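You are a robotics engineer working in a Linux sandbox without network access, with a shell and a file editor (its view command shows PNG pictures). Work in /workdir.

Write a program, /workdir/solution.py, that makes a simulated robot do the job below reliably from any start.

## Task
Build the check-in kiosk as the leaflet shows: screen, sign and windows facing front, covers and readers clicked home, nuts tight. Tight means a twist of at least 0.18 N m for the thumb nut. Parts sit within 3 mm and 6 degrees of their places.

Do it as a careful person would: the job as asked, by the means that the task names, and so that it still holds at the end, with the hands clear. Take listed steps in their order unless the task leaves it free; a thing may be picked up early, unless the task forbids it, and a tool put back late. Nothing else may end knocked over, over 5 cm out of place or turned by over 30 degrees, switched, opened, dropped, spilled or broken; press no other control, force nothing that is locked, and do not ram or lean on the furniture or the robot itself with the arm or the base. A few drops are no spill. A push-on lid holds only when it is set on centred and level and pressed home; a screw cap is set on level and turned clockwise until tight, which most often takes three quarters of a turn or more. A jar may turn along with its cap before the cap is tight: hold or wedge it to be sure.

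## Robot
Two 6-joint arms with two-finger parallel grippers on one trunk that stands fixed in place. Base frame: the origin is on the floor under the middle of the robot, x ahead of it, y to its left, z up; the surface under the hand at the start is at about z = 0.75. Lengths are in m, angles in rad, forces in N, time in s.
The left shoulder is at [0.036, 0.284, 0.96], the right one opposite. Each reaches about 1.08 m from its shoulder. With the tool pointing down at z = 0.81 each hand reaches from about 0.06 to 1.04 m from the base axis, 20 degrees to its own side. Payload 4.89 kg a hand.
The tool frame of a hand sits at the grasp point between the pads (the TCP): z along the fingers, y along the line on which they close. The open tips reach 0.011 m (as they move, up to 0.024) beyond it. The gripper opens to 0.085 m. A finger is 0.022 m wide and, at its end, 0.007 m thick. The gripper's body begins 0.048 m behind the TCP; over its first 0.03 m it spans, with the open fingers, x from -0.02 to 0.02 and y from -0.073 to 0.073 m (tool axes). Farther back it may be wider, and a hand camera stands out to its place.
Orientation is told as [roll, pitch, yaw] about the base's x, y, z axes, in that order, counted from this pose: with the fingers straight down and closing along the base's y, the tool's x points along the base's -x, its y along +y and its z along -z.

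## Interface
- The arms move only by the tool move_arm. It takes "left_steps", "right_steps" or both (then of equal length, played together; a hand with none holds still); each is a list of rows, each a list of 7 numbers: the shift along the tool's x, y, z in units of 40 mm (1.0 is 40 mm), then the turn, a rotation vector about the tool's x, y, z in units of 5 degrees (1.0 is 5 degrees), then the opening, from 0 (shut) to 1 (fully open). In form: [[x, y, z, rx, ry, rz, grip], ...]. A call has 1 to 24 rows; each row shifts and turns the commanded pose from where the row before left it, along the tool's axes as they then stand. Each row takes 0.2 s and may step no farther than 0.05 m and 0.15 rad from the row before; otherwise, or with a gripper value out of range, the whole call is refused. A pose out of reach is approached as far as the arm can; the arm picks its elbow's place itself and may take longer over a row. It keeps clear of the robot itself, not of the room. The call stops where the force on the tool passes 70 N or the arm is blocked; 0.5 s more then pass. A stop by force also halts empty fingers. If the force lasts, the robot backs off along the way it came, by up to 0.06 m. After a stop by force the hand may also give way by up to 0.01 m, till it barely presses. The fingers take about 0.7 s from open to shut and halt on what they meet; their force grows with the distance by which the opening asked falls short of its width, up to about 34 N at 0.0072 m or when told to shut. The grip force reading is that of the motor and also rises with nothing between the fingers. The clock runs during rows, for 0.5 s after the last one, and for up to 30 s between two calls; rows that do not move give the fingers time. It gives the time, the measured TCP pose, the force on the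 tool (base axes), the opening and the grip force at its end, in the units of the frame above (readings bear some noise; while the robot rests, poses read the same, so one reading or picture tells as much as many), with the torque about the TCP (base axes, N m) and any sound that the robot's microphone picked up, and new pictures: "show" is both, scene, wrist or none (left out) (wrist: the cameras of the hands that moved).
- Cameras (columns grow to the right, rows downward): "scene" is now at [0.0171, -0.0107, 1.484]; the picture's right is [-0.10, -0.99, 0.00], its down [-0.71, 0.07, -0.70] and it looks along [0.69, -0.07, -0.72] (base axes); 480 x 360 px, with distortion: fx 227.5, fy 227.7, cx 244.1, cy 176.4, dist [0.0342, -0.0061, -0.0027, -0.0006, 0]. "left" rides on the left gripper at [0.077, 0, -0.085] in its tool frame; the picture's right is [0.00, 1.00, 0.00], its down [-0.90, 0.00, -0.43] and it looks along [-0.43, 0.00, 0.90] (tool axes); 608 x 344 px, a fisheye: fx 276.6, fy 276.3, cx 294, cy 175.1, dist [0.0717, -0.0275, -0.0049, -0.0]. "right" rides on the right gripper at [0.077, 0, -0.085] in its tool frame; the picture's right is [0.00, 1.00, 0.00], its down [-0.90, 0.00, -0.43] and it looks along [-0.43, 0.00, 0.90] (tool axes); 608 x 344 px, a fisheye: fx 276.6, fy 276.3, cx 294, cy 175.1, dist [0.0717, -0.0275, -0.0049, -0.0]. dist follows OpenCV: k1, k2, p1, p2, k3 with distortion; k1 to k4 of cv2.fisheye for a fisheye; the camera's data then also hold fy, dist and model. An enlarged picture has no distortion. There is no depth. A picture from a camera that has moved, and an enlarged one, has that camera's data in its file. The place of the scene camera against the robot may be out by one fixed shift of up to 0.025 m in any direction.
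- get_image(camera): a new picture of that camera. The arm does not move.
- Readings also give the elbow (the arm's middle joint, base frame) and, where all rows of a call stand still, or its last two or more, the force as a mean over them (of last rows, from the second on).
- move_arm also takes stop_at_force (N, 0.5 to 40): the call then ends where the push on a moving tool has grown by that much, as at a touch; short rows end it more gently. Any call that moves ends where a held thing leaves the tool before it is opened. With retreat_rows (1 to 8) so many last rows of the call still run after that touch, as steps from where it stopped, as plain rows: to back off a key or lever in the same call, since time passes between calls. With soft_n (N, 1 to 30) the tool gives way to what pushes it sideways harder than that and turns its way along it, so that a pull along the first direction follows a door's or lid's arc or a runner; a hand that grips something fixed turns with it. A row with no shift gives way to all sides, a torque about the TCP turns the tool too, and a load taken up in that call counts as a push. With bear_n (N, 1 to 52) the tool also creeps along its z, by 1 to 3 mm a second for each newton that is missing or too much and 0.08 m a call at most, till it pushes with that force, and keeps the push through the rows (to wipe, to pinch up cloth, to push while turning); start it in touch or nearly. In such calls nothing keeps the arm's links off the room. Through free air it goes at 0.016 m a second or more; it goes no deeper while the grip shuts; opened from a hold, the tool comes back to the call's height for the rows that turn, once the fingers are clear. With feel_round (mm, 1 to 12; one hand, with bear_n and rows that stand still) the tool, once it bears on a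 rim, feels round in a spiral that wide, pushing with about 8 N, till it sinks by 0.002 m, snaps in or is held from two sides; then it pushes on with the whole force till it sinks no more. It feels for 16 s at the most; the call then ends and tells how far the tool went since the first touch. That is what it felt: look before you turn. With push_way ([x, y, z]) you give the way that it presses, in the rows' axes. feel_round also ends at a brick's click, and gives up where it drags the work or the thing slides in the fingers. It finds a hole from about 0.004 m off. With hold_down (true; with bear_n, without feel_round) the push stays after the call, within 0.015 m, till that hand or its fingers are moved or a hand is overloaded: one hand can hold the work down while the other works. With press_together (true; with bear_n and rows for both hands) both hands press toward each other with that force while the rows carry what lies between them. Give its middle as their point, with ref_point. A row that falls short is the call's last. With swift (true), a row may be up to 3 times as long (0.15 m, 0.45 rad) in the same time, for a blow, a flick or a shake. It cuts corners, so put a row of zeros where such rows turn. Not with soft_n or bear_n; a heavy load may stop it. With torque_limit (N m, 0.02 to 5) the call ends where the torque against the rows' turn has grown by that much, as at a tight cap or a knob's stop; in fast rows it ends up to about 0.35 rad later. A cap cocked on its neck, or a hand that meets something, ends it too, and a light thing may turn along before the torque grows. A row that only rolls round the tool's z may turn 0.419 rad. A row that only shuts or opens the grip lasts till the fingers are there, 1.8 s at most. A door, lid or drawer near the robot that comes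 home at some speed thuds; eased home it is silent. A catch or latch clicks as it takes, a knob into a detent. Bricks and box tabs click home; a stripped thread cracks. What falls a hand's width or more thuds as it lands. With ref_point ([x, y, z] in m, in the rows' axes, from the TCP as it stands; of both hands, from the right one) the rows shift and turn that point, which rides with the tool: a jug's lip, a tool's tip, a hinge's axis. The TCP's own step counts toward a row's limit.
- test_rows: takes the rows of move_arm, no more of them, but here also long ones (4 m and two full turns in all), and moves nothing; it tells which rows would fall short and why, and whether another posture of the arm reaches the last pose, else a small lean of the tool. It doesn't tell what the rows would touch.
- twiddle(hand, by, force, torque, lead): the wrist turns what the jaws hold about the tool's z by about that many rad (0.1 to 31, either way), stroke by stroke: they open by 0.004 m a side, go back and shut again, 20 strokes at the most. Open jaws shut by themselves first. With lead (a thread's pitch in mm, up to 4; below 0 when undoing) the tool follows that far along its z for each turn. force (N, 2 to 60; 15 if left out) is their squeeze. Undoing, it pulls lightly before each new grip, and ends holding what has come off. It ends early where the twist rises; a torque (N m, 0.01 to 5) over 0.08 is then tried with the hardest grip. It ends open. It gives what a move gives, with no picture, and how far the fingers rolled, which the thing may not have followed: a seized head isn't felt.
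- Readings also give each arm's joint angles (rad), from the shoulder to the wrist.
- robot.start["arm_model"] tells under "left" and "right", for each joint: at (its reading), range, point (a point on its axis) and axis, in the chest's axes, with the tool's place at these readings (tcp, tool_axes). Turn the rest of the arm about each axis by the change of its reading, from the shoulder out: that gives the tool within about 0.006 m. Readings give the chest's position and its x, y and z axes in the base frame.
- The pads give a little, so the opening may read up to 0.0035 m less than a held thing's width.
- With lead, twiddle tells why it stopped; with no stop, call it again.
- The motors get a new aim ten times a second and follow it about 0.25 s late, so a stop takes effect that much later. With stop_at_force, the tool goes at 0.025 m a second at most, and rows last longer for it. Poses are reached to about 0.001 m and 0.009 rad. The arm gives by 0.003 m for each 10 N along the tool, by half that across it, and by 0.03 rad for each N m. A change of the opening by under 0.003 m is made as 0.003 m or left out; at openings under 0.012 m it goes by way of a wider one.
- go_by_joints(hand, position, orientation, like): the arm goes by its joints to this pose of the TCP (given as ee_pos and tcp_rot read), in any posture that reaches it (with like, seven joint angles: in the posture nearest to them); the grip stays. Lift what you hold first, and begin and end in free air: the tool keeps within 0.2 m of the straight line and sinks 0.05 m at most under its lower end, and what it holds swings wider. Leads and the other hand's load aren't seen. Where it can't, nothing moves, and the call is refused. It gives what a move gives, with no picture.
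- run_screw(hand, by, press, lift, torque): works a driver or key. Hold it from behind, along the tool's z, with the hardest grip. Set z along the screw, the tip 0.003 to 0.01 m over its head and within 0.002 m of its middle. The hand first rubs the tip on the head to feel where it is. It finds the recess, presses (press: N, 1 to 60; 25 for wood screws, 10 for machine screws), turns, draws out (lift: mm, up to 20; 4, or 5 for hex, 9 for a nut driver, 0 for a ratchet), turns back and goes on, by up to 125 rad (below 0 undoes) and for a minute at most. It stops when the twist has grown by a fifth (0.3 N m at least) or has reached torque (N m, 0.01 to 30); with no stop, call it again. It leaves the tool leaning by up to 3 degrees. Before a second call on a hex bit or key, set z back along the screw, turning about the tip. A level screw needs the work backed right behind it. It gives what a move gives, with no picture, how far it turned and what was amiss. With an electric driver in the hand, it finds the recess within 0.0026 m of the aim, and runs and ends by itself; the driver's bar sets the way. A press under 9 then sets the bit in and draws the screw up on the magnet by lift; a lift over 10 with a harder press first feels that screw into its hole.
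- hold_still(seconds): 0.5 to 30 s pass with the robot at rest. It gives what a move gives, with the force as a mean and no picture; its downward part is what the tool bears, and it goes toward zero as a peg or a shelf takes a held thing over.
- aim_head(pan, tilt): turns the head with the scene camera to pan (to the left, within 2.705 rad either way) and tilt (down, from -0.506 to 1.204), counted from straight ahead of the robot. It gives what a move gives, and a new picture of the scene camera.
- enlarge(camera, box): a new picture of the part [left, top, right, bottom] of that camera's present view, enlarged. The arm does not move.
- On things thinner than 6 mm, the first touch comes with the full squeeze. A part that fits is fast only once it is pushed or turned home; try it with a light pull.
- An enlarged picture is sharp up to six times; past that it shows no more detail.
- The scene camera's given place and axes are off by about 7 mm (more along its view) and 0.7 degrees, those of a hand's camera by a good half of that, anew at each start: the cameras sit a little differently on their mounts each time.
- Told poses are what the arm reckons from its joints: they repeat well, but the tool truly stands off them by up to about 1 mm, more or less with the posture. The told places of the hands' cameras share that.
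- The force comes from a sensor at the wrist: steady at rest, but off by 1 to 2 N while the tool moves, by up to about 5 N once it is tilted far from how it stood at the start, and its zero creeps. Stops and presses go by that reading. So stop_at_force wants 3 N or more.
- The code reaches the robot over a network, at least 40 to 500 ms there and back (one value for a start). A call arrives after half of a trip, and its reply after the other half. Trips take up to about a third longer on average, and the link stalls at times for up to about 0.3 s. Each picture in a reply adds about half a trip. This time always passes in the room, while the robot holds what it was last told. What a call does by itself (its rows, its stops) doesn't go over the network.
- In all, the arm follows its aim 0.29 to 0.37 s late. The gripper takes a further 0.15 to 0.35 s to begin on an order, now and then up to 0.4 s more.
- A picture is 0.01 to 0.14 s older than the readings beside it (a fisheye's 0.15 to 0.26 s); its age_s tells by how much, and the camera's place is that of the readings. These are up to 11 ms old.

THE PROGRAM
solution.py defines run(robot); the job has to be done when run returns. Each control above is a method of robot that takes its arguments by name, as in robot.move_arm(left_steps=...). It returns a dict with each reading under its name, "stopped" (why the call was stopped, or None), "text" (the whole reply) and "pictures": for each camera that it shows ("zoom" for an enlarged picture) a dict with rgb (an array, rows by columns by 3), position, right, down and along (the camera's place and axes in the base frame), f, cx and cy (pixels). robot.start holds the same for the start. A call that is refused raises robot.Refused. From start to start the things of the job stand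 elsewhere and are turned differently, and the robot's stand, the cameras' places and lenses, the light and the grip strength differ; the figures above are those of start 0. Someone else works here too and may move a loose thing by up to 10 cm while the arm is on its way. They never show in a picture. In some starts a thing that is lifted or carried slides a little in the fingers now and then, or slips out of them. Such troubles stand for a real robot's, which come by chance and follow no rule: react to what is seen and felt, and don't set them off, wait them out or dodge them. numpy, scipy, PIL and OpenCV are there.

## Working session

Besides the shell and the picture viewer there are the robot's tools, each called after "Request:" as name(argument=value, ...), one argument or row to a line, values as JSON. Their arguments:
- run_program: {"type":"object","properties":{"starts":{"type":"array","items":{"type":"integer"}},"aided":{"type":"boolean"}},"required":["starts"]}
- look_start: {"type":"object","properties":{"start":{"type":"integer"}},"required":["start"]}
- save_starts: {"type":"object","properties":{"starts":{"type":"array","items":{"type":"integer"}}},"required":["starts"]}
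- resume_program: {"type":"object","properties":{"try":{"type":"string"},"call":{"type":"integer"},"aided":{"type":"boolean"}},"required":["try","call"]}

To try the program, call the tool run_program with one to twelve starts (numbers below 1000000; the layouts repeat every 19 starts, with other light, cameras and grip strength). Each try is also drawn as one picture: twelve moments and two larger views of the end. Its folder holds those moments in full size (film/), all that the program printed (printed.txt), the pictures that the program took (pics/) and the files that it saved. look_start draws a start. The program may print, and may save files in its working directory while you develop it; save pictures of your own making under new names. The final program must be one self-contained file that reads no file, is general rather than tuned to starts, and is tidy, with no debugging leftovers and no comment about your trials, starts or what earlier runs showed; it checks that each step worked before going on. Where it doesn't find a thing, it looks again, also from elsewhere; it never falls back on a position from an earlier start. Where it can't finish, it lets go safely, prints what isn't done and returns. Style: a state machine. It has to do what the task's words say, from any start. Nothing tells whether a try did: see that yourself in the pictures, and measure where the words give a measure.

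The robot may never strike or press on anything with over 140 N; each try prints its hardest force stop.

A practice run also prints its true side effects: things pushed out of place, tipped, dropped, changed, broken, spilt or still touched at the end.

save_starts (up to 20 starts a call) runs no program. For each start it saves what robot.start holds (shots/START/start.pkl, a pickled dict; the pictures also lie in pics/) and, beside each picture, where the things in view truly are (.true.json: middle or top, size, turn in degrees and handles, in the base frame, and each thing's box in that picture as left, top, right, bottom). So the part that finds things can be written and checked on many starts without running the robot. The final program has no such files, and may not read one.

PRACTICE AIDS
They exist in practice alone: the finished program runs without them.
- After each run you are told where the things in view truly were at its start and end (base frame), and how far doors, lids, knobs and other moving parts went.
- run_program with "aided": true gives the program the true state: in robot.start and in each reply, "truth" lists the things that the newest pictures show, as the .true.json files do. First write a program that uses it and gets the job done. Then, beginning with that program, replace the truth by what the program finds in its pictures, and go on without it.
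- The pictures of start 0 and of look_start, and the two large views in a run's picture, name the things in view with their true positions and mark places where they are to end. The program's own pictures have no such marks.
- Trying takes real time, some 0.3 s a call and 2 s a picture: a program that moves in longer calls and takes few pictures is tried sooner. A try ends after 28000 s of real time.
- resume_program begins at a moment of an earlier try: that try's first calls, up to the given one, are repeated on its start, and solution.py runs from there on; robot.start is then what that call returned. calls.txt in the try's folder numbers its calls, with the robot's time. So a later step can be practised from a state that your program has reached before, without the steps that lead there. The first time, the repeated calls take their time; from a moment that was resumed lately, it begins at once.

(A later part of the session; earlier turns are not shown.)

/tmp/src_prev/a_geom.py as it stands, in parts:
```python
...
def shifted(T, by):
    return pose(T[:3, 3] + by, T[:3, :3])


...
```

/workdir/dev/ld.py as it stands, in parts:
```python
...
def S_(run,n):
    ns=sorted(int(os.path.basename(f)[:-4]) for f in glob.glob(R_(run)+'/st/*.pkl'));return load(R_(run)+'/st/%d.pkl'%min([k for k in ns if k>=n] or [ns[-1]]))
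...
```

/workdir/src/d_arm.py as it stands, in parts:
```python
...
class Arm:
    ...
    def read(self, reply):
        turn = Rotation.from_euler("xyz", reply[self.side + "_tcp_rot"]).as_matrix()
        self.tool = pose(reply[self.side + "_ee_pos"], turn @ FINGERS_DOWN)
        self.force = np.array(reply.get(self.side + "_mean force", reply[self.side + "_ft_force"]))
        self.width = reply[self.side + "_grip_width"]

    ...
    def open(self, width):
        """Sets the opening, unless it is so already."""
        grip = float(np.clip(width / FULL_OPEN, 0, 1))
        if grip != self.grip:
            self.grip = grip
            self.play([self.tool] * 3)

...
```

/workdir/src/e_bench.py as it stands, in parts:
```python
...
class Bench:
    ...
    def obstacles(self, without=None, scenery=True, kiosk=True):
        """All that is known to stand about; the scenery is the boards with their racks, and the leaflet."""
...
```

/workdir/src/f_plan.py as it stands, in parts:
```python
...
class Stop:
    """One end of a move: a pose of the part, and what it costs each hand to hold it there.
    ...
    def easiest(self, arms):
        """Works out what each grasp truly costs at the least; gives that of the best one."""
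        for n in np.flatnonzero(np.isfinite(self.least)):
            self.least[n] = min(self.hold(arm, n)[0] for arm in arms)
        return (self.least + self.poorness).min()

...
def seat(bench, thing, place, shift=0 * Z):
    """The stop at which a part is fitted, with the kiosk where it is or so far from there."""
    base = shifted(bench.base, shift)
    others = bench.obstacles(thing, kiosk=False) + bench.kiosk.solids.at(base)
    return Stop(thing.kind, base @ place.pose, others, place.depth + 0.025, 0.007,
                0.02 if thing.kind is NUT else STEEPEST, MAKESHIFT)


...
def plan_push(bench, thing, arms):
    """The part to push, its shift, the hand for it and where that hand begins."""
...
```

```bash
cd /workdir && cat src/g_task.py
```

```text
# ---------------------------------------------------------------- the state machine

SURVEY_HEIGHT = 1.07
SURVEY_COLUMNS = {"right": (-0.64, -0.47, -0.3, -0.13), "left": (0.55, 0.38, 0.21, 0.04)}
SEARCH_RADII = (0.24, 0.36, 2.0, 2.0)
VISITS = 20
NUT_TORQUE = 0.28
HOPS = sorted((1.2 * np.array([0.87 * i, j + i % 2 / 2]) for i in range(-2, 3) for j in range(-2, 3 - i % 2)), key=norm)


class State(enum.Enum):
    SURVEY = enum.auto()
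    CALIBRATE = enum.auto()
    NEXT = enum.auto()
    SEARCH = enum.auto()
    LOOK = enum.auto()
    PLAN = enum.auto()
    PUSH = enum.auto()
    DRAG = enum.auto()
    APPROACH = enum.auto()
    GRASP = enum.auto()
    LIFT = enum.auto()
    CARRY = enum.auto()
    LAY_DOWN = enum.auto()
    HAND_OVER = enum.auto()
    FIND_BASE = enum.auto()
    ALIGN = enum.auto()
    ENTER = enum.auto()
    THREAD = enum.auto()
    PRESS = enum.auto()
    BACK_OUT = enum.auto()
    TIGHTEN = enum.auto()
    RELEASE = enum.auto()
    CHECK = enum.auto()
    FINISH = enum.auto()
    GIVE_UP = enum.auto()
    DONE = enum.auto()


class Job:
    """Each state is the method of the same name: it does its work and gives the next state."""

    def __init__(self, robot):
        right, left = self.arms = Arm(robot, "right"), Arm(robot, "left")
        right.other, left.other = left, right
        self.robot, self.bench = robot, Bench()
        self.first_views, self.views, self.leads = [], [], []
        self.place = self.thing = self.move = self.arm = self.held = self.lost_at = self.free = self.haul = None
        self.final = self.home = False
        self.sweeps = self.misfits = 0
        self.visits = collections.Counter()

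    def step(self, state):
        """Runs one state, unless it has come round too often for this part, or the part has slipped."""
        self.visits[state] += 1
        if self.visits[state] > (3 if state is State.SURVEY else VISITS):
            return State.GIVE_UP
        if self.held is not None and not self.holding():
            return self.slipped()
        try:
            return getattr(self, state.name.lower())()
        except self.robot.Refused as reason:
            print("Refused:", reason)
            return State.DONE if State.GIVE_UP in self.visits else State.GIVE_UP

    def slipped(self):
        """A part that left the pads right over one end of its move is looked for there first."""
        thing = self.thing
        thing.pose, thing.felt, self.held = self.arm.tool @ self.held, False, None
        for stop in (self.move.start, self.move.end):
            if stop.rise and norm((thing.middle - apply(stop.pose, thing.kind.shape.mid))[:2]) < 0.02:
                thing.pose = stop.pose
                return State.LOOK
        return State.SEARCH

    def again(self, state):
        """Tries a state anew with the part in hand; the third time, the part is set aside instead."""
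        self.misfits += 1
        return state if self.misfits % 3 or not self.holding() else self.set_aside()

    def set_aside(self):
        self.move, self.final = plan_aside(self.bench, self.thing, self.move), False
        return State.CARRY

    # ---- moving and looking

    def holding(self):
        return self.arm.width > self.move.width - min(5 * MM, self.move.width / 2)

    def load(self, arm):
        """The solids of what this hand holds, in its tool's frame."""
        return self.thing.kind.shape.solids.at(self.held) if arm is self.arm and self.held is not None else Boxes()

    def obstacles(self, arm):
        """What this hand has to keep clear of."""
        if self.held is None:
            return self.bench.obstacles()
        return self.bench.obstacles(self.thing) + self.load(arm.other).at(arm.other.tool)

    def travel(self, arm, goal):
        """Takes the hand, with what it holds, to the goal by a free way."""
        load = self.load(arm)
        corners = plan_path(arm, goal, self.obstacles(arm), load)
        return corners is not None and not arm.go(*corners, step=0.03 if len(load) else 0.045)["stopped"]

    def parked(self, arm):
        return gap(arm.tool, arm.parked)[0] < 0.01

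    def park(self, arm):
        return self.parked(arm) or self.travel(arm, arm.parked)

    def take_up(self, arm, target, sides, obstacles):
        """Takes the camera to the first of these sides of the target that it can get to."""
        for T in itertools.islice(viewpoints(arm, target, sides, obstacles), 8):
            if self.travel(arm, T):
                arm.open(FULL_OPEN)
                return True
        return False

    def watch(self, arm, target, radius, side):
        """A view of the target from about that side, in a list that is empty where there is no way to it."""
        obstacles = self.obstacles(arm)
        arrived = self.take_up(arm, target, open_sides(arm, target, radius, side, obstacles), obstacles)
        return [arm.look(target, radius)] if arrived else []

    def sweep(self, arms, middle=Z, radius=np.inf):
        """Views of the table from above, all over or round one spot; every other sweep looks from in between."""
        views, between = [], self.sweeps % 2
        for arm in arms:
            spots = [(x - 0.08 * between, y + 0.04 * between) for i, y in enumerate(SURVEY_COLUMNS[arm.side])
                     for x in (0.52, 0.65, 0.78, 0.9)[::(-1) ** i]]
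            for spot in spots:
                if norm(spot - middle[:2] - (0.04, 0)) < radius:
                    T = pose((*spot, SURVEY_HEIGHT), FINGERS_DOWN)
                    while not arm.reaches(T):
                        T = shifted(T, 0.01 * unit((arm.shoulder - T[:3, 3]) * (1, 1, 0)))
                    if self.park(arm.other) and self.travel(arm, T):
                        arm.open(FULL_OPEN)
                        views.append(arm.look(apply(arm.tool, (0.03, 0, 0.3)), 0.23))
        return views

    # ---- finding things

    def survey(self):
        """Pictures the whole table with both hand cameras."""
        for arm in self.arms:
            arm.go(shifted(arm.tool, Z * (SURVEY_HEIGHT + 0.03 - arm.tool[2, 3])))
        self.first_views = self.sweep(self.arms)
        return State.CALIBRATE

    def calibrate(self):
        """Sets each camera right on the base, and then finds all things in the survey's pictures."""
        bench, found = self.bench, []
        for arm in self.arms[::-1]:
            own = [view for view in self.first_views if view.camera is arm.camera]
            base = Relief(own, *SHARED_AREA).search(BASE, [BASE.resting(np.eye(3))], 1)[0][1]
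            self.park(arm.other)
            views = []
            for yaw, lean, distance in ((0, 0.25, 0.38), (0, 0.7, 0.36), (1.4, 0.65, 0.38), (1.6, 0.1, 0.31),
                                        (-1.6, 0.1, 0.36), (-1.4, 0.65, 0.36), (2.5 * arm.mirror[1], 0.3, 0.32)):
                nearer = unit((arm.shoulder - base[:3, 3]) * (1, 1, 0)) * 0.02
                poses = (arm.aim(base[:3, 3] + k * nearer, distance, yaw, lean, 0.25) for k in range(8))
                T = next(filter(arm.reaches, poses), None)
                if T is not None and not arm.go(T, rest=3)["stopped"]:
                    views.append(arm.look(base[:3, 3], 0.16))
            arm.go(shifted(arm.tool, Z * max(SURVEY_HEIGHT - arm.tool[2, 3], 0.01)))
            bench.base = calibrate(arm.camera, views, base)
            found.append(agreement(BASE.shape, bench.base, views)[0])
        if min(found) < 0.55:
            for arm in self.arms:
                arm.camera = Camera()
            bench.base = None
            return State.SURVEY
        bench.spot_leaflet(self.first_views)
        relief = Relief(self.first_views, *WORK_AREA)
        bench.spot_parts(relief)
        bench.spot_boards(relief)
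        bench.mark_ground()
        for view in self.first_views:
            view.shrink()
        return State.NEXT

    def next(self):
        """Turns to the leaflet's next step, and to the nearest part for it."""
        self.visits.clear()
        self.place = next((place for place in LEAFLET_STEPS if place not in self.bench.fitted), None)
        if self.place is None:
            return State.FINISH
        self.move = self.lost_at = None
        self.home, self.sweeps, self.leads = False, 0, []
        goal = apply(self.bench.base, self.place.pose[:3, 3])
        things = [thing for thing in self.bench.loose if thing.kind is self.place.kind]
        return self.choose(min(things, key=lambda thing: norm(thing.middle - goal), default=None))

    def choose(self, thing):
        self.thing = thing
        if thing is None:
            return State.SEARCH
        self.arm = min(self.arms, key=lambda arm: norm(arm.shoulder - thing.middle))
        return State.LOOK

    def search(self):
        """Follows up the next lead; where none is left, sweeps the table more widely than before."""
        bench, kind = self.bench, self.place.kind
        if self.thing is not None:
            bench.loose.remove(self.thing)
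            self.lost_at, self.thing = self.lost_at if self.sweeps else self.thing.middle, None
        if not self.leads:
            if self.sweeps == len(SEARCH_RADII):
                return State.GIVE_UP
            middle, radius = (Z, 2.0) if self.lost_at is None else (self.lost_at, SEARCH_RADII[self.sweeps])
            views = self.sweep(sorted(self.arms, key=self.parked), middle, radius)
            self.sweeps += 1
            low, high = (np.clip(middle[:2] + way * radius, *WORK_AREA) for way in (-1, 1))
            before = self.first_views * (self.lost_at is not None and self.sweeps < len(SEARCH_RADII))
            self.leads = bench.spot(kind, kind.falls(), Relief(views, low, high, bench.obstacles()), 2,
                                    20 + 10 * self.sweeps, before)
        bench.loose += self.leads[:1]
        return self.choose(self.leads.pop(0) if self.leads else None)

    def pair_of_views(self, thing):
        toward = unit((self.arm.shoulder - thing.middle) * (1, 1, 0))
        return [view for turn in (-1.2, 1.2)
                for view in self.watch(self.arm, thing.middle, thing.radius, rot(Z * turn) @ toward + 1.4 * Z)]

    def look(self):
        """Measures the part from close by, and goes round it until it is plain which way it faces."""
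        arm, bench, thing, kind = self.arm, self.bench, self.thing, self.thing.kind
        self.park(arm.other)
        others, views = bench.obstacles(thing), self.pair_of_views(thing)
        T = locate(kind, thing.pose, views, others)
        if GLIMPSED / 2 < likelihood(kind, T, views, others) < WELL_SEEN:
            views += self.watch(arm, thing.middle, thing.radius, Z)
            T = locate(kind, thing.pose, views, others)
        buried = kind.buried(T, bench.obstacles(thing, scenery=False)) > BURIED
        if likelihood(kind, T, views, others) < SEEN or (buried and self.sweeps):
            return State.SEARCH
        tried = [-Z]
        for guess in T @ np.array(kind.alike) if kind.face else ():
            normal = guess[:3, :3] @ kind.face[1]
            if max(np.dot(tried, normal)) < 0.7 and print_contrast(kind, guess, views, others) is None:
                if facing(kind, T, views, others)[1]:
                    break
                tried.append(normal)
                views += self.watch(arm, thing.middle, thing.radius, normal + 0.8 * Z)
        if thing.felt:
            T = min((T @ turn @ S for turn in kind.alike for S in kind.same), key=lambda T: gap(T, thing.pose)[1])
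        thing.pose = settle(kind, T if thing.felt else facing(kind, T, views, others)[0], views, others)
        self.views = views
        for other in bench.neighbours(thing) if self.sweeps else ():
            bench.refit(other, views)
        return self.accept() if self.home and self.in_place() else State.PLAN

    def locate_base(self, arm):
        """Measures the kiosk anew from three sides."""
        bench, middle = self.bench, self.bench.base[:3, 3]
        toward = unit((arm.shoulder - middle) * (1, 1, 0))
        views = [view for turn in (-1, 0, 1) for view in self.watch(arm, middle, 0.3, rot(Z * turn) @ toward + 1.4 * Z)]
        T = hunt(bench.kiosk, around(bench.base, middle, (X, Y, Z), (112, 112, 30), (4, 4, 2)), views, 2)
        T = fit(bench.kiosk, T, views, (5, 4, 3, 2, 1.5, 1), weight=ON_TOP)
        bench.base = max((bench.base, T), key=lambda T: agreement(bench.kiosk, T, views)[0])

    def find_base(self):
        """Finds the base where it has been moved to, and sees whether the hold on the part still suits it."""
        self.locate_base(self.arm.other)
        self.move = Move(0, self.arm, self.move.n, self.move.start, seat(self.bench, self.thing, self.place))
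        return self.set_aside() if self.move.put is None else self.again(State.CARRY)

    # ---- picking up and carrying

    def plan(self):
        """Chooses the hand and the grip, or first a way to make room for them."""
        bench, thing, arms = self.bench, self.thing, (self.arm, self.arm.other)
        goal, self.haul = seat(bench, thing, self.place), None
        self.move, self.final = plan_move(bench, thing, goal, arms)
        if self.move is None and goal.easiest(arms) == np.inf:
            self.haul = plan_drag(bench, thing, self.place, arms)
            if self.haul is None:
                return State.GIVE_UP
            self.move, self.final = plan_move(bench, thing, seat(bench, thing, self.place, self.haul[0]), arms)
        if self.move is None:
            return State.PUSH
        if self.haul and (self.final or self.move.sequel):
            return State.DRAG
        if self.move.arm is not self.arm:
            self.arm = self.move.arm
            return State.LOOK
        return State.APPROACH

    def shove(self, shift, arm, first, force):
        """Pushes with the shut fingers from that pose on; gives how far the pushed thing went."""
        self.arm, way, moved = arm, unit(shift), 0
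        arm.open(0)
        if self.park(arm.other) and self.travel(arm, shifted(first, RISE * Z)):
            if not arm.go(first, step=0.004, stop_at_force=4)["stopped"]:
                arm.go(shifted(first, shift + RUN_UP * way), step=0.003, stop_at_force=force)
                moved = max((arm.tool - first)[:3, 3] @ way - RUN_UP, 0)
                arm.go(shifted(arm.tool, -way * (RUN_UP + min(moved, 0.006))), step=0.002, rest=0)
            arm.go(shifted(arm.tool, RISE * Z), step=0.008)
        return way * moved

    def push(self):
        """Makes room for a grip by shoving the part or a neighbour."""
        plan = plan_push(self.bench, self.thing, (self.arm, self.arm.other))
        if plan is None:
            return State.SEARCH
        mover, shift = plan[:2]
        moved = self.shove(*plan[1:], force=7)
        mover.pose, mover.felt, self.thing.fumbles = shifted(mover.pose, moved), False, []
        mover.jams += [unit(shift)] * bool(norm(moved) < 0.7 * norm(shift))
        if mover is not self.thing:
            self.bench.refit(mover, self.pair_of_views(mover))
< truncated lines 315-356 >
...f thing.kind is NUT else State.PRESS
        return State.LIFT

    def fumbled(self):
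        """Notes the grip that failed, and draws the hand back."""
        self.held = None
        self.thing.fumbles.append(self.move.pick)
        self.arm.open(self.move.width + self.move.start.opening)
        self.arm.go(self.above_pick(), step=0.01)

    def lift(self):
        """Lifts the part, and sets it back if it is caught, cocked, or by its width lies on another side."""
        arm, thing, move, kind = self.arm, self.thing, self.move, self.thing.kind
        stuck = arm.go(self.above_pick(), step=0.008, stop_at_force=12)["stopped"]
        if not self.holding():
            return self.slipped()
        turns = np.array(kind.alike[:1] if kind.face else kind.alike)
        sizes = np.abs((self.held @ turns)[:, 1, :3]) @ kind.shape.size
        errors = np.abs(sizes - sizes[0] + move.width - arm.width)
        errors[0] -= 0.5 * MM
        thing.felt = np.ptp(sizes) > MM and errors.min() < 0.6 * MM
        thing.pose = thing.pose @ turns[errors.argmin()]
        if not stuck and errors.argmin() == 0 and arm.width < move.width + 1.2 * MM:
            thing.fumbles.clear()
            return State.CARRY
        arm.go(move.pick, step=0.004, stop_at_force=4)
        self.fumbled()
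        return State.LOOK

    def started(self):
        """Whether the part stands in the mouth of its place already, the right way round."""
        off, turn = gap(self.arm.tool, self.target(self.height()))
        return self.final and self.height() < self.place.depth and off < 4 * MM and turn < 0.15

    def target(self, height):
        """The tool pose that holds the part so high above where the move ends."""
        goal = self.bench.base @ self.place.pose if self.final else self.move.end.pose
        kind = self.thing.kind
        if kind.round:
            planned = self.move.put @ self.held
            upright = Z if planned[:3, 2] @ goal[:3, 2] > 0 else -Z
            axes = rot(swing(planned[:3, 2], goal[:3, :3] @ upright)) @ planned[:3, :3]
            T = pose(apply(goal, kind.shape.mid) - axes @ kind.shape.mid, axes) @ inv(self.held)
        else:
            T = min(goal @ kind.same @ inv(self.held), key=lambda T: gap(T, self.move.put)[1])
        return shifted(T, Z * height)

    def carry(self):
        """Takes the part to above where the move ends."""
        if not (self.park(self.arm.other) and self.travel(self.arm, self.target(self.move.end.rise))):
            return self.again(State.CARRY)
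        return State.ALIGN if self.final else State.HAND_OVER if self.move.sequel else State.LAY_DOWN

    def follow(self, views):
        """Updates how the part sits between the pads."""
        tool = self.arm.tool
        self.held = inv(tool) @ slide(self.thing.kind.shape, tool @ self.held, tool, views,
                                      self.bench.obstacles(self.thing))

    def lay_down(self):
        """Sets the part down by touch, to be gripped anew."""
        arm = self.arm
        arm.go(self.target(0.01), step=0.005, stop_at_force=4)
        if self.holding():
            arm.go(self.target(-0.008), step=0.0008, stop_at_force=3)
        if not self.holding():
            return State.LAY_DOWN
        self.let_go()
        return State.LOOK

    def hand_over(self):
        """Lets go only once the other hand's opening reads the part's width."""
        giver, taker, sequel, shape = self.arm, self.arm.other, self.move.sequel, self.thing.kind.shape
        grip, radius = inv(sequel.start.pose) @ sequel.pick, norm(shape.size) / 2 + 0.015
        if not self.travel(taker, backed_off(giver.tool @ self.held @ grip)):
            return self.again(State.HAND_OVER)
        taker.open(sequel.width + 0.016)
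        views = [arm.look(apply(giver.tool @ self.held, shape.mid), radius) for arm in (giver, taker)]
        self.follow(views)
        T = fit(shape, giver.tool @ self.held, views[1:], (3, 2, 1.5, 1), weight=belief((2, 2, 2, 0.4, 0.4, 0.4)))
        taker.go(backed_off(T @ grip), rest=0)
        if self.holding() and not taker.go(T @ grip, step=0.005, stop_at_force=5)["stopped"]:
            taker.open(0)
            if abs(taker.width - sequel.width) < 2.5 * MM:
                giver.open(self.move.width + 0.016)
                giver.go(backed_off(giver.tool), step=0.008)
                self.arm, self.move, self.held, self.final = taker, sequel, inv(grip), True
                return State.CARRY
            taker.open(sequel.width + 0.016)
        taker.go(backed_off(taker.tool), step=0.008)
        return self.again(State.HAND_OVER)

    def let_go(self):
        arm, move = self.arm, self.move
        self.thing.pose, self.held = arm.tool @ self.held, None
        arm.open(max(move.width + move.end.opening, 0.014))
        arm.go(shifted(arm.tool, way_up(arm.tool) * min(move.end.rise, 0.06)), step=0.008)

    # ---- fitting

    def height(self):
        """How far above its seat the part is."""
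        return self.arm.tool[2, 3] - self.target(0)[2, 3]

    def down(self):
        return [float(v) for v in -self.arm.tool[2, :3]]

    def second_view(self, target, screens):
        """The other hand's view, set right by the kiosk in it, in a list that is empty where that hand is away."""
        bench, helper = self.bench, self.arm.other
        if self.parked(helper):
            return []
        view = helper.look(target, norm(self.thing.kind.shape.size) / 2 + 0.05)
        poses = around(bench.base, target, view.pose[:3, :3].T, (6, 6, 0.5), (0.5, 0.5, 0.25))
        seen = fit(bench.kiosk, hunt(bench.kiosk, poses, [view], 0.4, screens), [view], (1.5, 1.5, 1, 1), screens,
                   belief((2, 2, 2, 0.3, 0.3, 0.3)))
        view.tool = bench.base @ inv(seen) @ view.tool
        return [view]

    def bring_helper(self):
        """Takes the other hand's camera to a new side from which it sees the held part well."""
        arm, helper, shape = self.arm, self.arm.other, self.thing.kind.shape
        tool = self.target(self.place.depth + 15 * MM)
        middle = apply(tool @ self.held, shape.mid)
        screens = self.bench.obstacles(self.thing).grown(5 * MM) + arm.body(tool)
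        used = unit(apply(helper.tool, CAMERA[:3, 3]) - middle) * (not self.parked(helper))
        sides = [side for side in telling_sides(shape, tool @ self.held, tool, screens) if side @ used < 0.85]
        obstacles = self.obstacles(helper)
        for roll in range(0, 360, 20 if self.place.kind is NUT else 360):
            obstacles += arm.body(self.target(0) @ turned(Z, roll))
        self.take_up(helper, middle - 0.01 * Z, sides, obstacles)

    def align(self):
        """Holds the part over its place, and measures both until the part keeps still."""
        arm, bench, place, shape = self.arm, self.bench, self.place, self.thing.kind.shape
        self.bring_helper()
        wide = 25 * MM, 0.14, (3, 3, 1, 0.1, 0.1, 2)
        close = 12 * MM, norm(shape.size[:2]) / 2 + 0.03, (1, 1, 0.2, 0.05, 0.05, 0.2)
        for count, (above, radius, spread) in enumerate([wide] + [close] * 3):
            if arm.go(self.target(place.depth + above), step=0.01)["stopped"] or not self.holding():
                return State.BACK_OUT
            entry = apply(bench.base @ place.pose, (place.depth + above) * Z)
            view, load, before = arm.look(entry, radius), self.load(arm).at(arm.tool), self.held
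            bench.base = fit(bench.kiosk, bench.base, [view], (3, 2, 1.5, 1, 1), load, belief(spread))
            if agreement(bench.kiosk, bench.base, [view], load)[0] < 0.3:
                return State.FIND_BASE
            self.follow([view] + self.second_view((entry + apply(arm.tool @ self.held, shape.mid)) / 2, load))
            if count and shape.travel(before, self.held) < 2.5 * MM:
                break
        arm.go(self.target(place.depth + 4 * MM), step=0.004, rest=3)
        self.free, arm.heard = arm.force, ""
        return State.THREAD if place.ends else State.ENTER

    def enter(self):
        """Dips the part into the mouth of its place, feeling round for it if it meets the rim."""
        arm, place = self.arm, self.place
        arm.go(self.target(place.depth - 3.5 * MM), step=0.001, rest=3)
        if arm.force[2] - self.free[2] > 3 and self.holding():
            arm.play([arm.tool] * 2, bear_n=8, feel_round=3, push_way=self.down())
        if self.height() > place.depth - 2 * MM:
            return State.BACK_OUT
        return State.TIGHTEN if place.kind is NUT else State.PRESS

    def poised(self, x, y, z):
        """The tool pose that holds a long part off its entry by x, and by y and z at either end (mm)."""
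        place = self.place
        entry = shifted(self.bench.base @ place.pose, place.depth * Z)
        axes = rot(swing(X, np.array([2 * place.ends[0], y[1] - y[0], z[1] - z[0]])))
        return entry @ pose(np.array([x, np.mean(y), np.mean(z)]) * MM, axes) @ inv(entry) @ self.target(place.depth)

    def dips(self, above, *below):
        """Whether the part sinks to these poses without meeting anything; if not, it is raised again."""
        arm = self.arm
        arm.go(above, step=0.003, rest=3)
        free = arm.force
        for T in below:
            if arm.go(T, step=0.001, rest=3)["stopped"] or arm.force[2] - free[2] > 1.8:
                arm.go(above, step=0.002, rest=0)
                return False
        return True

    def thread(self):
        """Feels one end of a long part into its post, and then the other."""
        back, depths = self.place.ends[1], (3, -2.5, -5)
        for x, y in HOPS:
            if not self.holding() or self.dips(*(self.poised(x + back, (y, y), (z, z + 8)) for z in depths)):
                for dx, dy in HOPS:
                    poses = [self.poised(x + dx - back, (y, y + dy), (-5, z)) for z in depths]
                    if not self.holding() or self.dips(*poses):
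                        self.arm.go(self.poised(x + dx / 2, (y, y + dy), (-7, -7)), step=0.001, rest=3)
                        return State.PRESS
                break
        return State.BACK_OUT

    def press(self):
        """Lowers the part and pushes it home: to its click, if it has one, or else to its depth."""
        arm, place, snags = self.arm, self.place, 0
        while self.height() > 4 * MM and snags < 2 and self.holding():
            way = 0.2 * MM * (arm.force - self.free) * (1, 1, 0) - Z * min(self.height() - 2 * MM, 0.028)
            snags += bool(arm.go(shifted(arm.tool, way), step=0.004, rest=3, stop_at_force=8)["stopped"])
        for push in (place.push, place.push + 14):
            if not self.holding() or self.height() > 0.035:
                break
            arm.play([arm.tool] * 8, bear_n=push, push_way=self.down())
            self.home = "snap" in arm.heard if place.clicks else self.height() < 2.5 * MM
            if self.home:
                return State.RELEASE
        return State.BACK_OUT

    def back_out(self):
        """Draws a part that does not go in up again, to try anew or to grip it anew."""
        arm, move = self.arm, self.move
        arm.go(shifted(arm.tool, Z * 3 * MM), step=0.002)
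        free = shifted(arm.tool, Z * max(move.end.rise - self.height(), 0))
        if arm.go(free, step=0.005, stop_at_force=12)["stopped"] and self.holding():
            arm.play([arm.tool] * 8, bear_n=self.place.push, push_way=self.down())
            self.home = self.place.kind is not NUT
            return State.RELEASE
        return State.FIND_BASE if self.misfits == 1 else self.again(State.ALIGN)

    def tighten(self):
        """Turns the nut until the twist rises to the torque asked for."""
        arm, move = self.arm, self.move
        height = self.height()
        self.thing.pose, self.held = arm.tool @ self.held, inv(move.put) @ move.end.pose
        far, turn = gap(arm.tool, self.target(height))
        if far > 1.2 * MM or turn > 0.025:
            arm.open(move.width + 0.01)
            arm.go(self.target(height), step=0.002)
            arm.open(0)
        for _ in range(5):
            reason = arm.call("twiddle", hand=arm.side, by=31, force=20, torque=NUT_TORQUE, lead=1)["stopped"]
            if reason:
                break
        self.home = "torque" in (reason or "")
        self.let_go()
        return State.CHECK

    def release(self):
        self.let_go()
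        return State.CHECK

    def in_place(self):
        """Whether the part, as last seen, is well within the tolerances of its place."""
        kind, goal = self.place.kind, self.bench.base @ self.place.pose
        T = self.thing.pose
        turn = (min(angle(T[:3, 2], (goal @ S)[:3, 2]) for S in kind.same) if kind.round
                else min(gap(T, goal @ S)[1] for S in kind.same))
        return norm(self.thing.middle - apply(goal, kind.shape.mid)) < 2.5 * MM and turn < np.radians(4.5)

    def check(self):
        """Sees whether the part, now let go, sits in its place."""
        arm, bench, place, thing = self.arm, self.bench, self.place, self.thing
        shape = place.kind.shape
        views = [arm.look(thing.middle, max(norm(shape.size) / 2 + 0.03, 0.07))]
        bench.base = fit(bench.kiosk, bench.base, views, (2, 1.5, 1, 1), thing.boxes,
                         belief((1, 1, 0.3, 0.05, 0.05, 0.3)))
        views += self.second_view(thing.middle, thing.boxes)
        self.park(arm.other)
        goal, others = bench.base @ place.pose, bench.obstacles(thing)
        poses = around(goal, goal[:3, 3], (Z, goal[:3, 0], Y), (25, 12, 0), (1, 1, 1))
        guesses = (0.08, goal), (0, hunt(shape, poses, views, 0.5, others))
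        fits = [(bonus, fit(shape, T, views, (2, 1.5, 1, 1), others, belief((1, 1, 3, 1, 1, 2))))
                for bonus, T in guesses]
        thing.pose = max(fits, key=lambda entry: entry[0] + agreement(shape, entry[1], views, others)[0])[1]
        seen = agreement(shape, thing.pose, views, others)[0] > SEEN
        return self.accept() if self.home and seen and self.in_place() else State.LOOK

    def accept(self):
        self.bench.loose.remove(self.thing)
        self.bench.add_fitted(self.place)
        return State.NEXT

    def finish(self):
        """Takes both hands clear."""
        for arm in self.arms:
            self.park(arm)
        return State.DONE

    def give_up(self):
        """Sets down what is held, at a free spot if there is a way to one, and says what is left to do."""
        arm = self.arm
        print("Not done:", ", ".join(place.kind.name for place in LEAFLET_STEPS if place not in self.bench.fitted))
        if self.held is not None:
            self.set_aside()
            self.carry()
            arm.go(shifted(arm.tool, Z * (TABLE - arm.tool[2, 3])), step=0.002, stop_at_force=3)
            self.let_go()
        return State.FINISH


def run(robot):
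    job, state = Job(robot), State.SURVEY
    while state is not State.DONE:
        state = job.step(state)
```

```bash
cd /workdir && cat dev/dbg.py && cat dev/t15.py
```

```text
# ---- development harness
import pickle, os, time, io, sys, traceback
np.set_printoptions(precision=3, suppress=True, linewidth=220)
G = globals()
def log(*a):
    print(*a, file=open('log.txt', 'a'))
def _ids():
    ids = {id(v): ('g', k) for k, v in G.items() if isinstance(v, (Kind,)) or (isinstance(v, type) and v.__module__ == __name__)}
    ids.update({id(p): ('p', i) for i, p in enumerate(LEAFLET_STEPS)})
    ids.update({id(b[0]): ('b', i) for i, b in enumerate(BOARDS)})
    ids.update({id(s): ('s', s.name) for s in State})
    return ids
def dump(obj, f):
    ids = _ids()
    class P(pickle.Pickler):
        def persistent_id(self, o):
            if isinstance(o, Proxy): return ('r', 0)
            if isinstance(o, View): return ('v', o.file, o.camera.side)
            return ids.get(id(o))
    P(open(f, 'wb')).dump(obj)
def load(f, robot=None):
    pend = []
    class U(pickle.Unpickler):
        def persistent_load(self, k):
            if k[0] == 'v':
                v = loadview(k[1]); pend.append((v, k[2])); return v
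            return {'g': lambda: G[k[1]], 'p': lambda: LEAFLET_STEPS[k[1]], 'b': lambda: BOARDS[k[1]][0], 's': lambda: State.__members__.get(k[1], State.DONE), 'r': lambda: robot}[k[0]]()
    job, state = U(open(f, 'rb')).load()
    if 'first_views' not in job.__dict__:
        d = os.path.dirname(os.path.dirname(f)) + '/vw/'; job.first_views = [loadview(d + '%d.pkl' % n) for n in sorted(int(x[:-4]) for x in os.listdir(d))[:32] if n < 110]
        pend += [(v, v.camera.side) for v in job.first_views]
    if 'fixtures' in job.bench.__dict__: job.bench.leaflet = job.bench.__dict__.pop('fixtures')[1:]
    if job.bench.boards and job.bench.__dict__.get('safe_ground') is None: job.bench.mark_ground()
    for t in job.bench.loose + [job.thing] * (job.thing is not None): t.__dict__.setdefault('fumbles', []); t.__dict__.setdefault('felt', False); t.__dict__.setdefault('jams', [])
    for v, side in pend: v.camera = [a for a in job.arms if a.side == side][0].camera
    return job, state
def loadview(f):
    d = pickle.load(open(f, 'rb')); c = Camera(); c.mount, c.plate, c.side = d['mount'], d['plate'], d['side']
    d['rgb'] = cv2.imdecode(d['png'], 1)
    v = View(d, d['tool'], c, Boxes(*d['fingers'])); v.file = f; v.truth = d.get('truth'); return v
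class Proxy:
    def __init__(s, robot, n=0): s.r, s.n, s.start, s.truth, s.t, s.state = robot, n, robot.start, None, 0, None; s.Refused = robot.Refused
    def __getattr__(s, name):
        def f(**k):
            r = getattr(s.r, name)(**k); s.n += 1; s.truth = r.get('truth') or s.truth; s.t = r.get('t', s.t)
            open('texts.txt', 'a').write('#%d %s %s\n%s\n' % (s.n, name, {a: (b if 'steps' not in a else len(b)) for a, b in k.items()}, r['text']))
            if name != 'enlarge':
                side = k.get('hand') or ('left' if 'left_steps' in k else 'right')
                if s.state in VERBOSE or r['stopped'] or r.get('heard'):
                    h = job_.height() * 1e3 if job_.held is not None and job_.move is not None and s.state not in ('GRASP','CARRY','LIFT') else np.nan
                    log('    #%d %s %s h=%.1f F=%s M=%s w=%.1f %s %s' % (s.n, name[:4], ','.join('%s=%s' % (a, b) for a, b in k.items() if a in ('stop_at_force', 'bear_n', 'feel_round', 'soft_n', 'by')),
                          h + (r[side + '_ee_pos'][2] - [a for a in job_.arms if a.side == side][0].tool[2, 3]) * 1e3, np.round(r.get(side + '_mean force', r[side + '_ft_force']), 1), np.round(r[side + '_moment'], 2), r[side + '_grip_width'] * 1e3, str(r['stopped'] or '').replace('stopped in row ', '').replace('the force on the tool changed by as much as was asked; the commanded pose now lies on the row', 'TOUCH')[:60], r.get('heard') or ''))
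            return r
        return f
_look = Arm.look
def look_(self, *a, **k):
    v = _look(self, *a, **k); os.makedirs('vw', exist_ok=True); v.file = os.path.abspath('vw/%d.pkl' % self.robot.n); self.camera.side = self.side
    pickle.dump(dict(png=cv2.imencode('.png', v.rgb)[1], f=v.f, cx=v.centre[0] + .5, cy=v.centre[1] + .5, tool=v.tool, mount=self.camera.mount, plate=self.camera.plate, side=self.side,
                     fingers=(v.fingers.mid, v.fingers.half, v.fingers.axes), truth=self.robot.truth), open(v.file, 'wb'))
    audit(self, v)
    return v
TRUE = {'power pack': 'power pack', 'ballast block': 'ballast block', 'post': 'frame post', 'sill': 'tablet sill', 'tablet': 'check-in tablet', 'rail': 'frame rail', 'sign': 'header sign', 'orange reader': 'ticket scanner', 'blue reader': 'card reader'}
seen_at = {}; events = []
def audit(arm, v, held=False):
    truth = arm.robot.truth or []; job = job_
    if held:
        T = v.tool @ job.held; m = apply(T, job.thing.kind.shape.mid); ts = [t for t in truth if t['name'] == TRUE.get(job.thing.kind.name, job.thing.kind.name)]
        if ts:
            t = min(ts, key=lambda t: norm(m - t['centre'])); e = (t['centre'] - m) @ v.tool[:3, :3] * 1e3; tilt = np.degrees(np.arccos(np.clip(T[2, 2], -1, 1)))
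            if norm(e) > 2.5 or abs(tilt - t['tilt']) % 176 > 3.6:
                events.append('%d OFF %s %s tilt %d/%d' % (arm.robot.n, job.thing.kind.name, e.round(1), tilt, t['tilt'])); log('    ' + events[-1])
    for t in truth:
        name = t['name']
        if job.thing is not None and name == TRUE.get(job.thing.kind.name, job.thing.kind.name) and (arm.robot.state not in ('LOOK', 'APPROACH') or job.visits[State.GRASP]): seen_at.setdefault(name, []).append(t['centre']); continue
        if name in seen_at and min(norm(np.subtract(t['centre'], c)) for c in seen_at[name]) > .004 and len(seen_at[name]) > (name in ('ballast block', 'frame post', 'thumb nut') or 'board' in name):
            events.append('%d MOVED %s %s from %s' % (arm.robot.n, name, t['centre'], seen_at[name][-1])); log('    ' + events[-1])
        if t['centre'] not in seen_at.setdefault(name, []): seen_at[name].append(t['centre'])
Arm.look = look_
def d6(A, B):
    return '%s %s' % (np.round((B[:3, 3] - A[:3, 3]) * 1e3, 1), np.round(np.degrees(rotvec(B[:3, :3] @ A[:3, :3].T)), 1))
_follow = Job.follow
def follow_(self, views):
    was = self.held; _follow(self, views); sh = self.thing.kind.shape; o = self.bench.obstacles(self.thing); M = pose(sh.mid); tool = self.arm.tool
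    log('    follow', ' '.join('%.2f>%.2f/%d' % (agreement(sh, tool @ was, [v], o)[0], *agreement(sh, tool @ self.held, [v], o)) for v in views), d6(was @ M, self.held @ M),
        'kiosk', ' '.join('%.2f/%d' % agreement(self.bench.kiosk, self.bench.base, [v], self.load(self.arm).at(tool)) for v in views))
    audit(self.arm, views[0], True)
Job.follow = follow_
_in_place = Job.in_place
def in_place_(self):
    r = _in_place(self); M = pose(self.thing.kind.shape.mid); goal = self.bench.base @ self.place.pose
    log('    in_place', r, d6(min(goal @ self.thing.kind.same, key=lambda T: gap(T, self.thing.pose)[1]) @ M, self.thing.pose @ M)); return r
Job.in_place = in_place_
def run(robot):
    try: run_(robot)
    except Exception: print('CRASH', ''.join(traceback.format_exc().splitlines(True)[-7:])[-700:])
def run_(robot):
    global job_, RESUME, UNTIL, DROPS
    os.makedirs('st', exist_ok=True)
    if isinstance(RESUME, list):
        def off(r):
            j = load('/workdir/runs/%s/st/%d.pkl' % r[0][:2])[0]; return sum(norm(a.tool[:3, 3] - robot.start[a.side + '_ee_pos']) for a in j.arms)
        r = min(RESUME, key=off); RESUME, UNTIL = r[:2]; DROPS = r[2] if len(r) > 2 else {}
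    if RESUME:
        proxy = Proxy(robot, RESUME[1]); job, state = load('/workdir/runs/%s/st/%d.pkl' % RESUME[:2], proxy)
        if len(RESUME) > 2: state = State[RESUME[2]]
    else:
        proxy = Proxy(robot); job, state = Job(proxy), State.SURVEY
    for o, k, v in ((job, 'lost_at', None), (job, 'home', False), (job, 'free', job.arms[0].force), (job, 'sweeps', 0), (job, 'leads', []), (job, 'robot', proxy), (job, 'misfits', 0), (job.arms[0], 'heard', ''), (job.arms[1], 'heard', '')): o.__dict__.setdefault(k, v)
    if job.move is not None: job.move.__dict__.setdefault('sequel', None)
    if NUDGE: job.bench.base = shifted(job.bench.base, NUDGE[:3]) @ turned(Z, NUDGE[3])
    job_ = job; t0 = time.time(); c0 = time.process_time(); trail = []
    while state is not State.DONE:
        if not os.path.exists('st/%d.pkl' % proxy.n): dump((job, state), 'st/%d.pkl' % proxy.n)
        if state is State.NEXT and len(job.bench.fitted) >= UNTIL: break
        if state.name in STOP: break
        if state.name in FORCE: state = State[FORCE.pop(state.name)]
        proxy.state = state.name; n = proxy.n; held, base = job.held, job.bench.base; thing = job.thing; was = thing.pose if thing else None
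        if state is State.CARRY and job.held is not None and DROPS and job.place.kind.name in DROPS: drop(job, DROPS.pop(job.place.kind.name))
        if state is State.CARRY and job.held is not None and job.holding() and job.place not in dropped and CHANCE:
            dropped.append(job.place); rng = np.random.default_rng([SEED, len(job.bench.fitted), int(abs(job.bench.base[1, 3]) * 1e2)])
            if rng.random() < CHANCE.get(job.place.kind.name, CHANCE['']): casual(job, rng)
        new = job.step(state); note = ''
        if state is State.NEXT and job.place: note = '==== %s t=%d real=%d cpu=%d' % (job.place.kind.name, proxy.t, time.time() - t0, time.process_time() - c0)
        if state is State.PLAN and job.move: note = '%s cost %.1f w %d tilt %d %d final %s' % (job.move.arm.side, job.move.cost, job.move.width * 1e3, *[np.degrees(angle(T[:3, 2], -Z)) for T in (job.move.pick, job.move.put)], job.final) + (' HAND' if job.move.sequel else '')
        if state in (State.LOOK, State.APPROACH) and thing and new is not State.SEARCH: note = d6(shifted(was, was[:3, :3] @ thing.kind.shape.mid), shifted(thing.pose, thing.pose[:3, :3] @ thing.kind.shape.mid))
        if state is State.SEARCH and job.thing: note = 'found %s up %s' % (job.thing.middle.round(3), job.thing.pose[2, :3])
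        if base is not None and job.bench.base is not None and base is not job.bench.base: note += ' base ' + d6(base, job.bench.base)
        log('%d %s %s' % (n, state.name, note)); trail.append(state.name[:2] if state is not State.NEXT else '\n%d %s' % (n, job.place.kind.name if job.place else ''))
        state = new
    usual = ('LO PL AP GR CA AL EN PR RE CH ', 'LO PL AP GR CA AL EN TI CH ', 'LO PL AP GR CA AL TH PR RE CH ', ' ', 'LO PL AP GR CA LA LO PL AP GR CA AL EN PR RE CH ')
    usual += tuple(u.replace('LO PL AP GR CA ', 'LO PL AP GR CA ' + r, 1) for u in usual for r in ('LO PL AP GR CA ', 'SE LO PL AP GR CA '))
    print([x for x in ' '.join(trail).split('\n') if ' '.join(w for w in x.split(' ') if w.isupper() or not w).replace('LO PL LO', 'LO').replace('GR LI CA', 'GR CA') not in usual and not x.endswith(' FI')][1:])
    print([e for e in events if 'MOVED' not in e][:16], [e for e in events if 'MOVED' in e][:4])
    print('END t=%d real=%d cpu=%d' % (proxy.t, time.time() - t0, time.process_time() - c0))
def drop(job, how):
    # lets the part go on purpose: how = (share of the way to its place, roll about its length in degrees, height or None)
    arm = job.arm; rng = np.random.default_rng(SEED + arm.robot.n); s, roll, low = how or (rng.uniform(0.15, 0.95), rng.uniform(-25, 25), None)
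    job.park(arm.other); goal = job.target(job.move.end.rise)
    p = arm.tool[:3, 3] * (1 - s) + goal[:3, 3] * s; p[0] = max(p[0], job.bench.base[0, 3] - .09)
    for z, sign in itertools.product(np.arange(low or max(arm.tool[2, 3], goal[2, 3]), 1.25, 0.02), (1, -1)):
        axes = (arm.tool if s < .5 else goal)[:3, :3]; T = pose((*p[:2], z), rot(axes @ (job.held[:3, 0] if not job.thing.kind.round else Y) * np.radians(roll * sign)) @ axes)
        if arm.reaches(T) and arm.reaches(backed_off(T)) and (hand_boxes(FULL_OPEN) + job.load(arm)).at(T).clearance(job.obstacles(arm)) > 0.012 and job.travel(arm, T): break
    arm.open(job.move.width + 0.02)
    if abs(roll) > 25 and not job.thing.kind.round: arm.go(backed_off(arm.tool) @ turned(Z, 0), step=0.03); arm.go(pose(arm.tool[:3, 3] + .05 * Z, axes))
    arm.open(0); log('    DROPPED at', arm.tool[:3, 3].round(3), s, roll)
def casual(job, rng):
    arm = job.arm; job.park(arm.other); up = way_up(job.move.pick); u = rng.random() if U is None else U
    if u < .6: arm.go(shifted(job.move.pick, up * max(job.move.start.rise * (u < .3), rng.uniform(0.005, 0.12))) if u < .45 else shifted(arm.tool, up * .01), step=.01)
    else:
        corners = plan_path(arm, job.target(job.move.end.rise), job.obstacles(arm), job.load(arm)) or [arm.tool]
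        path = [T for A, B in zip([arm.tool] + corners, corners) for T in arm.line(A, B, .02)]
        arm.play(path[:int(len(path) * rng.uniform(.3, 1)) + 1])
    arm.open(job.move.width + 0.02); arm.open(0); log('    DROPPED at', arm.tool[:3, 3].round(3)); events.append('drop ' + job.place.kind.name[:6])
NUDGE = None; STOP = (); U = None; dropped = []; CHANCE = {}; FORCE = {}
DROPS = {}; SEED = 0
RESUME = None; UNTIL = 99; VERBOSE = ('PUSH', 'DRAG', 'HAND_OVER', 'ENTER', 'PRESS', 'TIGHTEN', 'THREAD')
exec(open('/workdir/dev/ld.py').read())
job,st=S_(sys.argv[1],int(sys.argv[2]));b,th=job.bench,job.thing;arms=(job.arm,job.arm.other);kind=th.kind
for k in range(3):
    t0=time.time();m,f=plan_move(b,th,seat(b,th,job.place),arms)
    print(m and (m.cost,m.arm.side,m.end.pose[2,:3],m.sequel),f,time.time()-t0)
    if m: break
    print(len(list(free_shifts(b,th))),len(pushes(b,th)));p=plan_push(b,th,arms);print(p and (p[0].kind.name,p[1],p[3]),time.time()-t0)
    if not p: break
    p[0].pose=shifted(p[0].pose,p[1])
```

```bash
cd /workdir && sed -n 312,360p src/g_task.py && cat dev/ld.py && grep -n "LEAFLET" src/b_models.py && OMP_NUM_THREADS=1 timeout 400 python dev/t15.py 053_start69 903
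```

```text
        mover.jams += [unit(shift)] * bool(norm(moved) < 0.7 * norm(shift))
        if mover is not self.thing:
            self.bench.refit(mover, self.pair_of_views(mover))
        return State.LOOK

    def drag(self):
        """Slides the kiosk a little where no hand can hold the part at its place."""
        self.bench.base = shifted(self.bench.base, self.shove(*self.haul, force=40))
        self.locate_base(self.arm)
        return self.choose(self.thing)

    def above_pick(self):
        return shifted(self.move.pick, way_up(self.move.pick) * self.move.start.rise)

    def approach(self):
        """Goes over the part, and sees that it is still there."""
        arm, thing, move = self.arm, self.thing, self.move
        shape, others = thing.kind.shape, self.bench.obstacles(thing)
        if not self.travel(arm, self.above_pick()):
            return State.LOOK
        arm.open(move.width + move.start.opening)
        views = [arm.look(thing.middle, norm(shape.size) / 2 + 0.015)]
        T = settle(thing.kind, thing.pose, self.views + views, others)
        if agreement(shape, T, views, others)[0] < 0.3:
            return State.LOOK
        move.pick = T @ inv(thing.pose) @ move.pick
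        thing.pose = T
        return State.GRASP

    def grasp(self):
        """Closes on the part; the opening has to read its width."""
        arm, thing, move = self.arm, self.thing, self.move
        arm.go(self.above_pick(), rest=0)
        if arm.go(move.pick, step=0.005, stop_at_force=6)["stopped"]:
            arm.go(shifted(arm.tool, way_up(arm.tool) * 2 * MM))
        if gap(arm.tool, move.pick)[0] < 5 * MM:
            arm.open(0)
        if not (arm.grip == 0 and -5 * MM < arm.width - move.width < 3 * MM):
            empty = arm.width < 2 * MM
            self.fumbled()
            return State.SEARCH if empty and (self.sweeps or len(thing.fumbles) > 1) else State.LOOK
        self.held, self.free, arm.heard = inv(arm.tool) @ thing.pose, arm.force, ""
        self.home, self.misfits, self.sweeps, self.leads = False, 0, 0, []
        if self.started():
            return State.TIGHTEN if thing.kind is NUT else State.PRESS
        return State.LIFT

    def fumbled(self):
        """Notes the grip that failed, and draws the hand back."""
exec(open('/workdir/dev/lib.py').read());exec(open('/workdir/dev/dbg.py').read())
def R_(run): return glob.glob('/workdir/runs/%03d_*'%int(run))[0] if str(run).isdigit() else '/workdir/runs/'+run
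def S_(run,n):
    ns=sorted(int(os.path.basename(f)[:-4]) for f in glob.glob(R_(run)+'/st/*.pkl'));return load(R_(run)+'/st/%d.pkl'%min([k for k in ns if k>=n] or [ns[-1]]))
def V_(run,a,b):
    ns=sorted(int(os.path.basename(f)[:-4]) for f in glob.glob(R_(run)+'/vw/*.pkl'));return [loadview(R_(run)+'/vw/%d.pkl'%n) for n in ns if a<=n<=b]
def show(run,a,b,size=500,cols=3,plain=False,gain=1.5):
    ims=[]
    for v in V_(run,a,b):
        n=int(os.path.basename(v.file)[:-4]);job,st=S_(run,n);items=[]
        if job.thing is not None: items.append((job.thing.kind.shape,v.tool@job.held if job.held is not None else job.thing.pose))
        if job.bench.base is not None: items.append((job.bench.kiosk,job.bench.base))
        im=draw(v,[] if plain else items,gain,size);cv2.putText(im,str(n),(5,15),0,.5,(255,255,0));ims.append(im)
    save('a',ims,min(cols,len(ims)))
NAMES={PACK:'power pack',BLOCK:'ballast block',POST:'frame post',SILL:'tablet sill',TABLET:'check-in tablet',RAIL:'frame rail',SIGN:'header sign',ROLL:'label roll',HOLDER:'stylus holder',STYLUS:'stylus',COVER:'ballast cover',NUT:'thumb nut'}
def err(kind,T,truth):
    m=apply(T,kind.shape.mid);ts=[t for t in truth or [] if t['name']==NAMES.get(kind)];tilt=np.degrees(np.arccos(np.abs(T[2,:3]).max()))
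    if not ts: return 'tilt %.1f'%tilt
    t=min(ts,key=lambda t:norm(m-t['centre']));return '%s tilt %.1f/%d yaw %.1f'%(((m-t['centre'])*1e3).round(1),tilt,t['tilt'],(np.degrees(heading(T))-t['yaw']+45)%90-45)
def states(run,name):
    ns=sorted(int(os.path.basename(f)[:-4]) for f in glob.glob(R_(run)+'/st/*.pkl'));L=[l.split() for l in open(R_(run)+('/log.txt' if os.path.exists(R_(run)+'/log.txt') else '/printed.txt')) if l[0].isdigit()]
    return [(int(a[0]),int(b[0])) for a,b in zip(L,L[1:]) if a[1]==name]
169:LEAFLET = Kind("leaflet", leaflet_shape(), GREY)
224:LEAFLET_STEPS = (
None False 14.665201187133789
58 23
('stylus', array([-0.017, -0.109,  0.   ]), array([[-0.988,  0.154,  0.   ,  0.876],
       [ 0.154,  0.988,  0.   ,  0.1  ],
       [ 0.   ,  0.   , -1.   ,  0.777],
       [ 0.   ,  0.   ,  0.   ,  1.   ]])) 16.060495615005493
None False 14.234844446182251
64 9
('stylus', array([-0.006,  0.008,  0.   ]), array([[-0.807, -0.59 ,  0.   ,  0.871],
       [-0.59 ,  0.807,  0.   , -0.094],
       [ 0.   ,  0.   , -1.   ,  0.777],
       [ 0.   ,  0.   ,  0.   ,  1.   ]])) 15.056345701217651
None False 14.292245388031006
69 0
None 15.014368057250977
```

```bash
cd /workdir && cat > dev/t16.py <<'E'
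exec(open('/workdir/dev/ld.py').read())
job,st=S_(sys.argv[1],int(sys.argv[2]));b,th=job.bench,job.thing;arms=(job.arm,job.arm.other);kind=th.kind
print(th.middle,th.pose,b.base[:3,3],b.leaflet.mid,b.leaflet.half)
for k in range(3):
    others=b.obstacles(th);goal=seat(b,th,job.place)
    start=Stop(kind,th.pose,others)
    for a in arms: print(k,a.side,'start',Stop(kind,th.pose,others).easiest([a]),'goal',seat(b,th,job.place).easiest([a]))
    print('no leaflet',[Stop(kind,th.pose,b.obstacles(th,scenery=False)).easiest([a]) for a in arms])
    p=plan_push(b,th,arms)
    if not p: break
    print(p[1]);p[0].pose=shifted(p[0].pose,p[1])
E
OMP_NUM_THREADS=1 timeout 500 python dev/t16.py 053_start69 903; ls runs/053_start69/film | head -20; sed -n 1,140p src/b_models.py | grep -n -i -A12 "def leaflet_shape"
```

```text
[0.87  0.04  0.755] [[ 0.988 -0.    -0.155  0.877]
 [-0.155 -0.    -0.988  0.087]
 [ 0.     1.    -0.     0.755]
 [ 0.     0.     0.     1.   ]] [0.725 0.065 0.75 ] [[0.984 0.054 0.886]] [[0.24  0.012 0.161]]
0 left start inf goal 0.5745643896429321
0 right start inf goal 1.8695160441429381
no leaflet [np.float64(inf), np.float64(1.9315259105911142)]
[-0.017 -0.109  0.   ]
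1 left start inf goal 0.5745643896429321
1 right start 1.7599136545969434 goal 1.8695160441429381
no leaflet [np.float64(inf), np.float64(1.7599136545969434)]
[-0.006  0.008  0.   ]
2 left start inf goal 0.5745643896429321
2 right start 1.7589404634875798 goal 1.8695160441429381
no leaflet [np.float64(inf), np.float64(1.7589404634875798)]
00_0s.png
01_47s.png
02_120s.png
03_240s.png
04_382s.png
05_737s.png
06_918s.png
07_1338s.png
08_1717s.png
09_2147s.png
10_2939s.png
11_3236s.png
```

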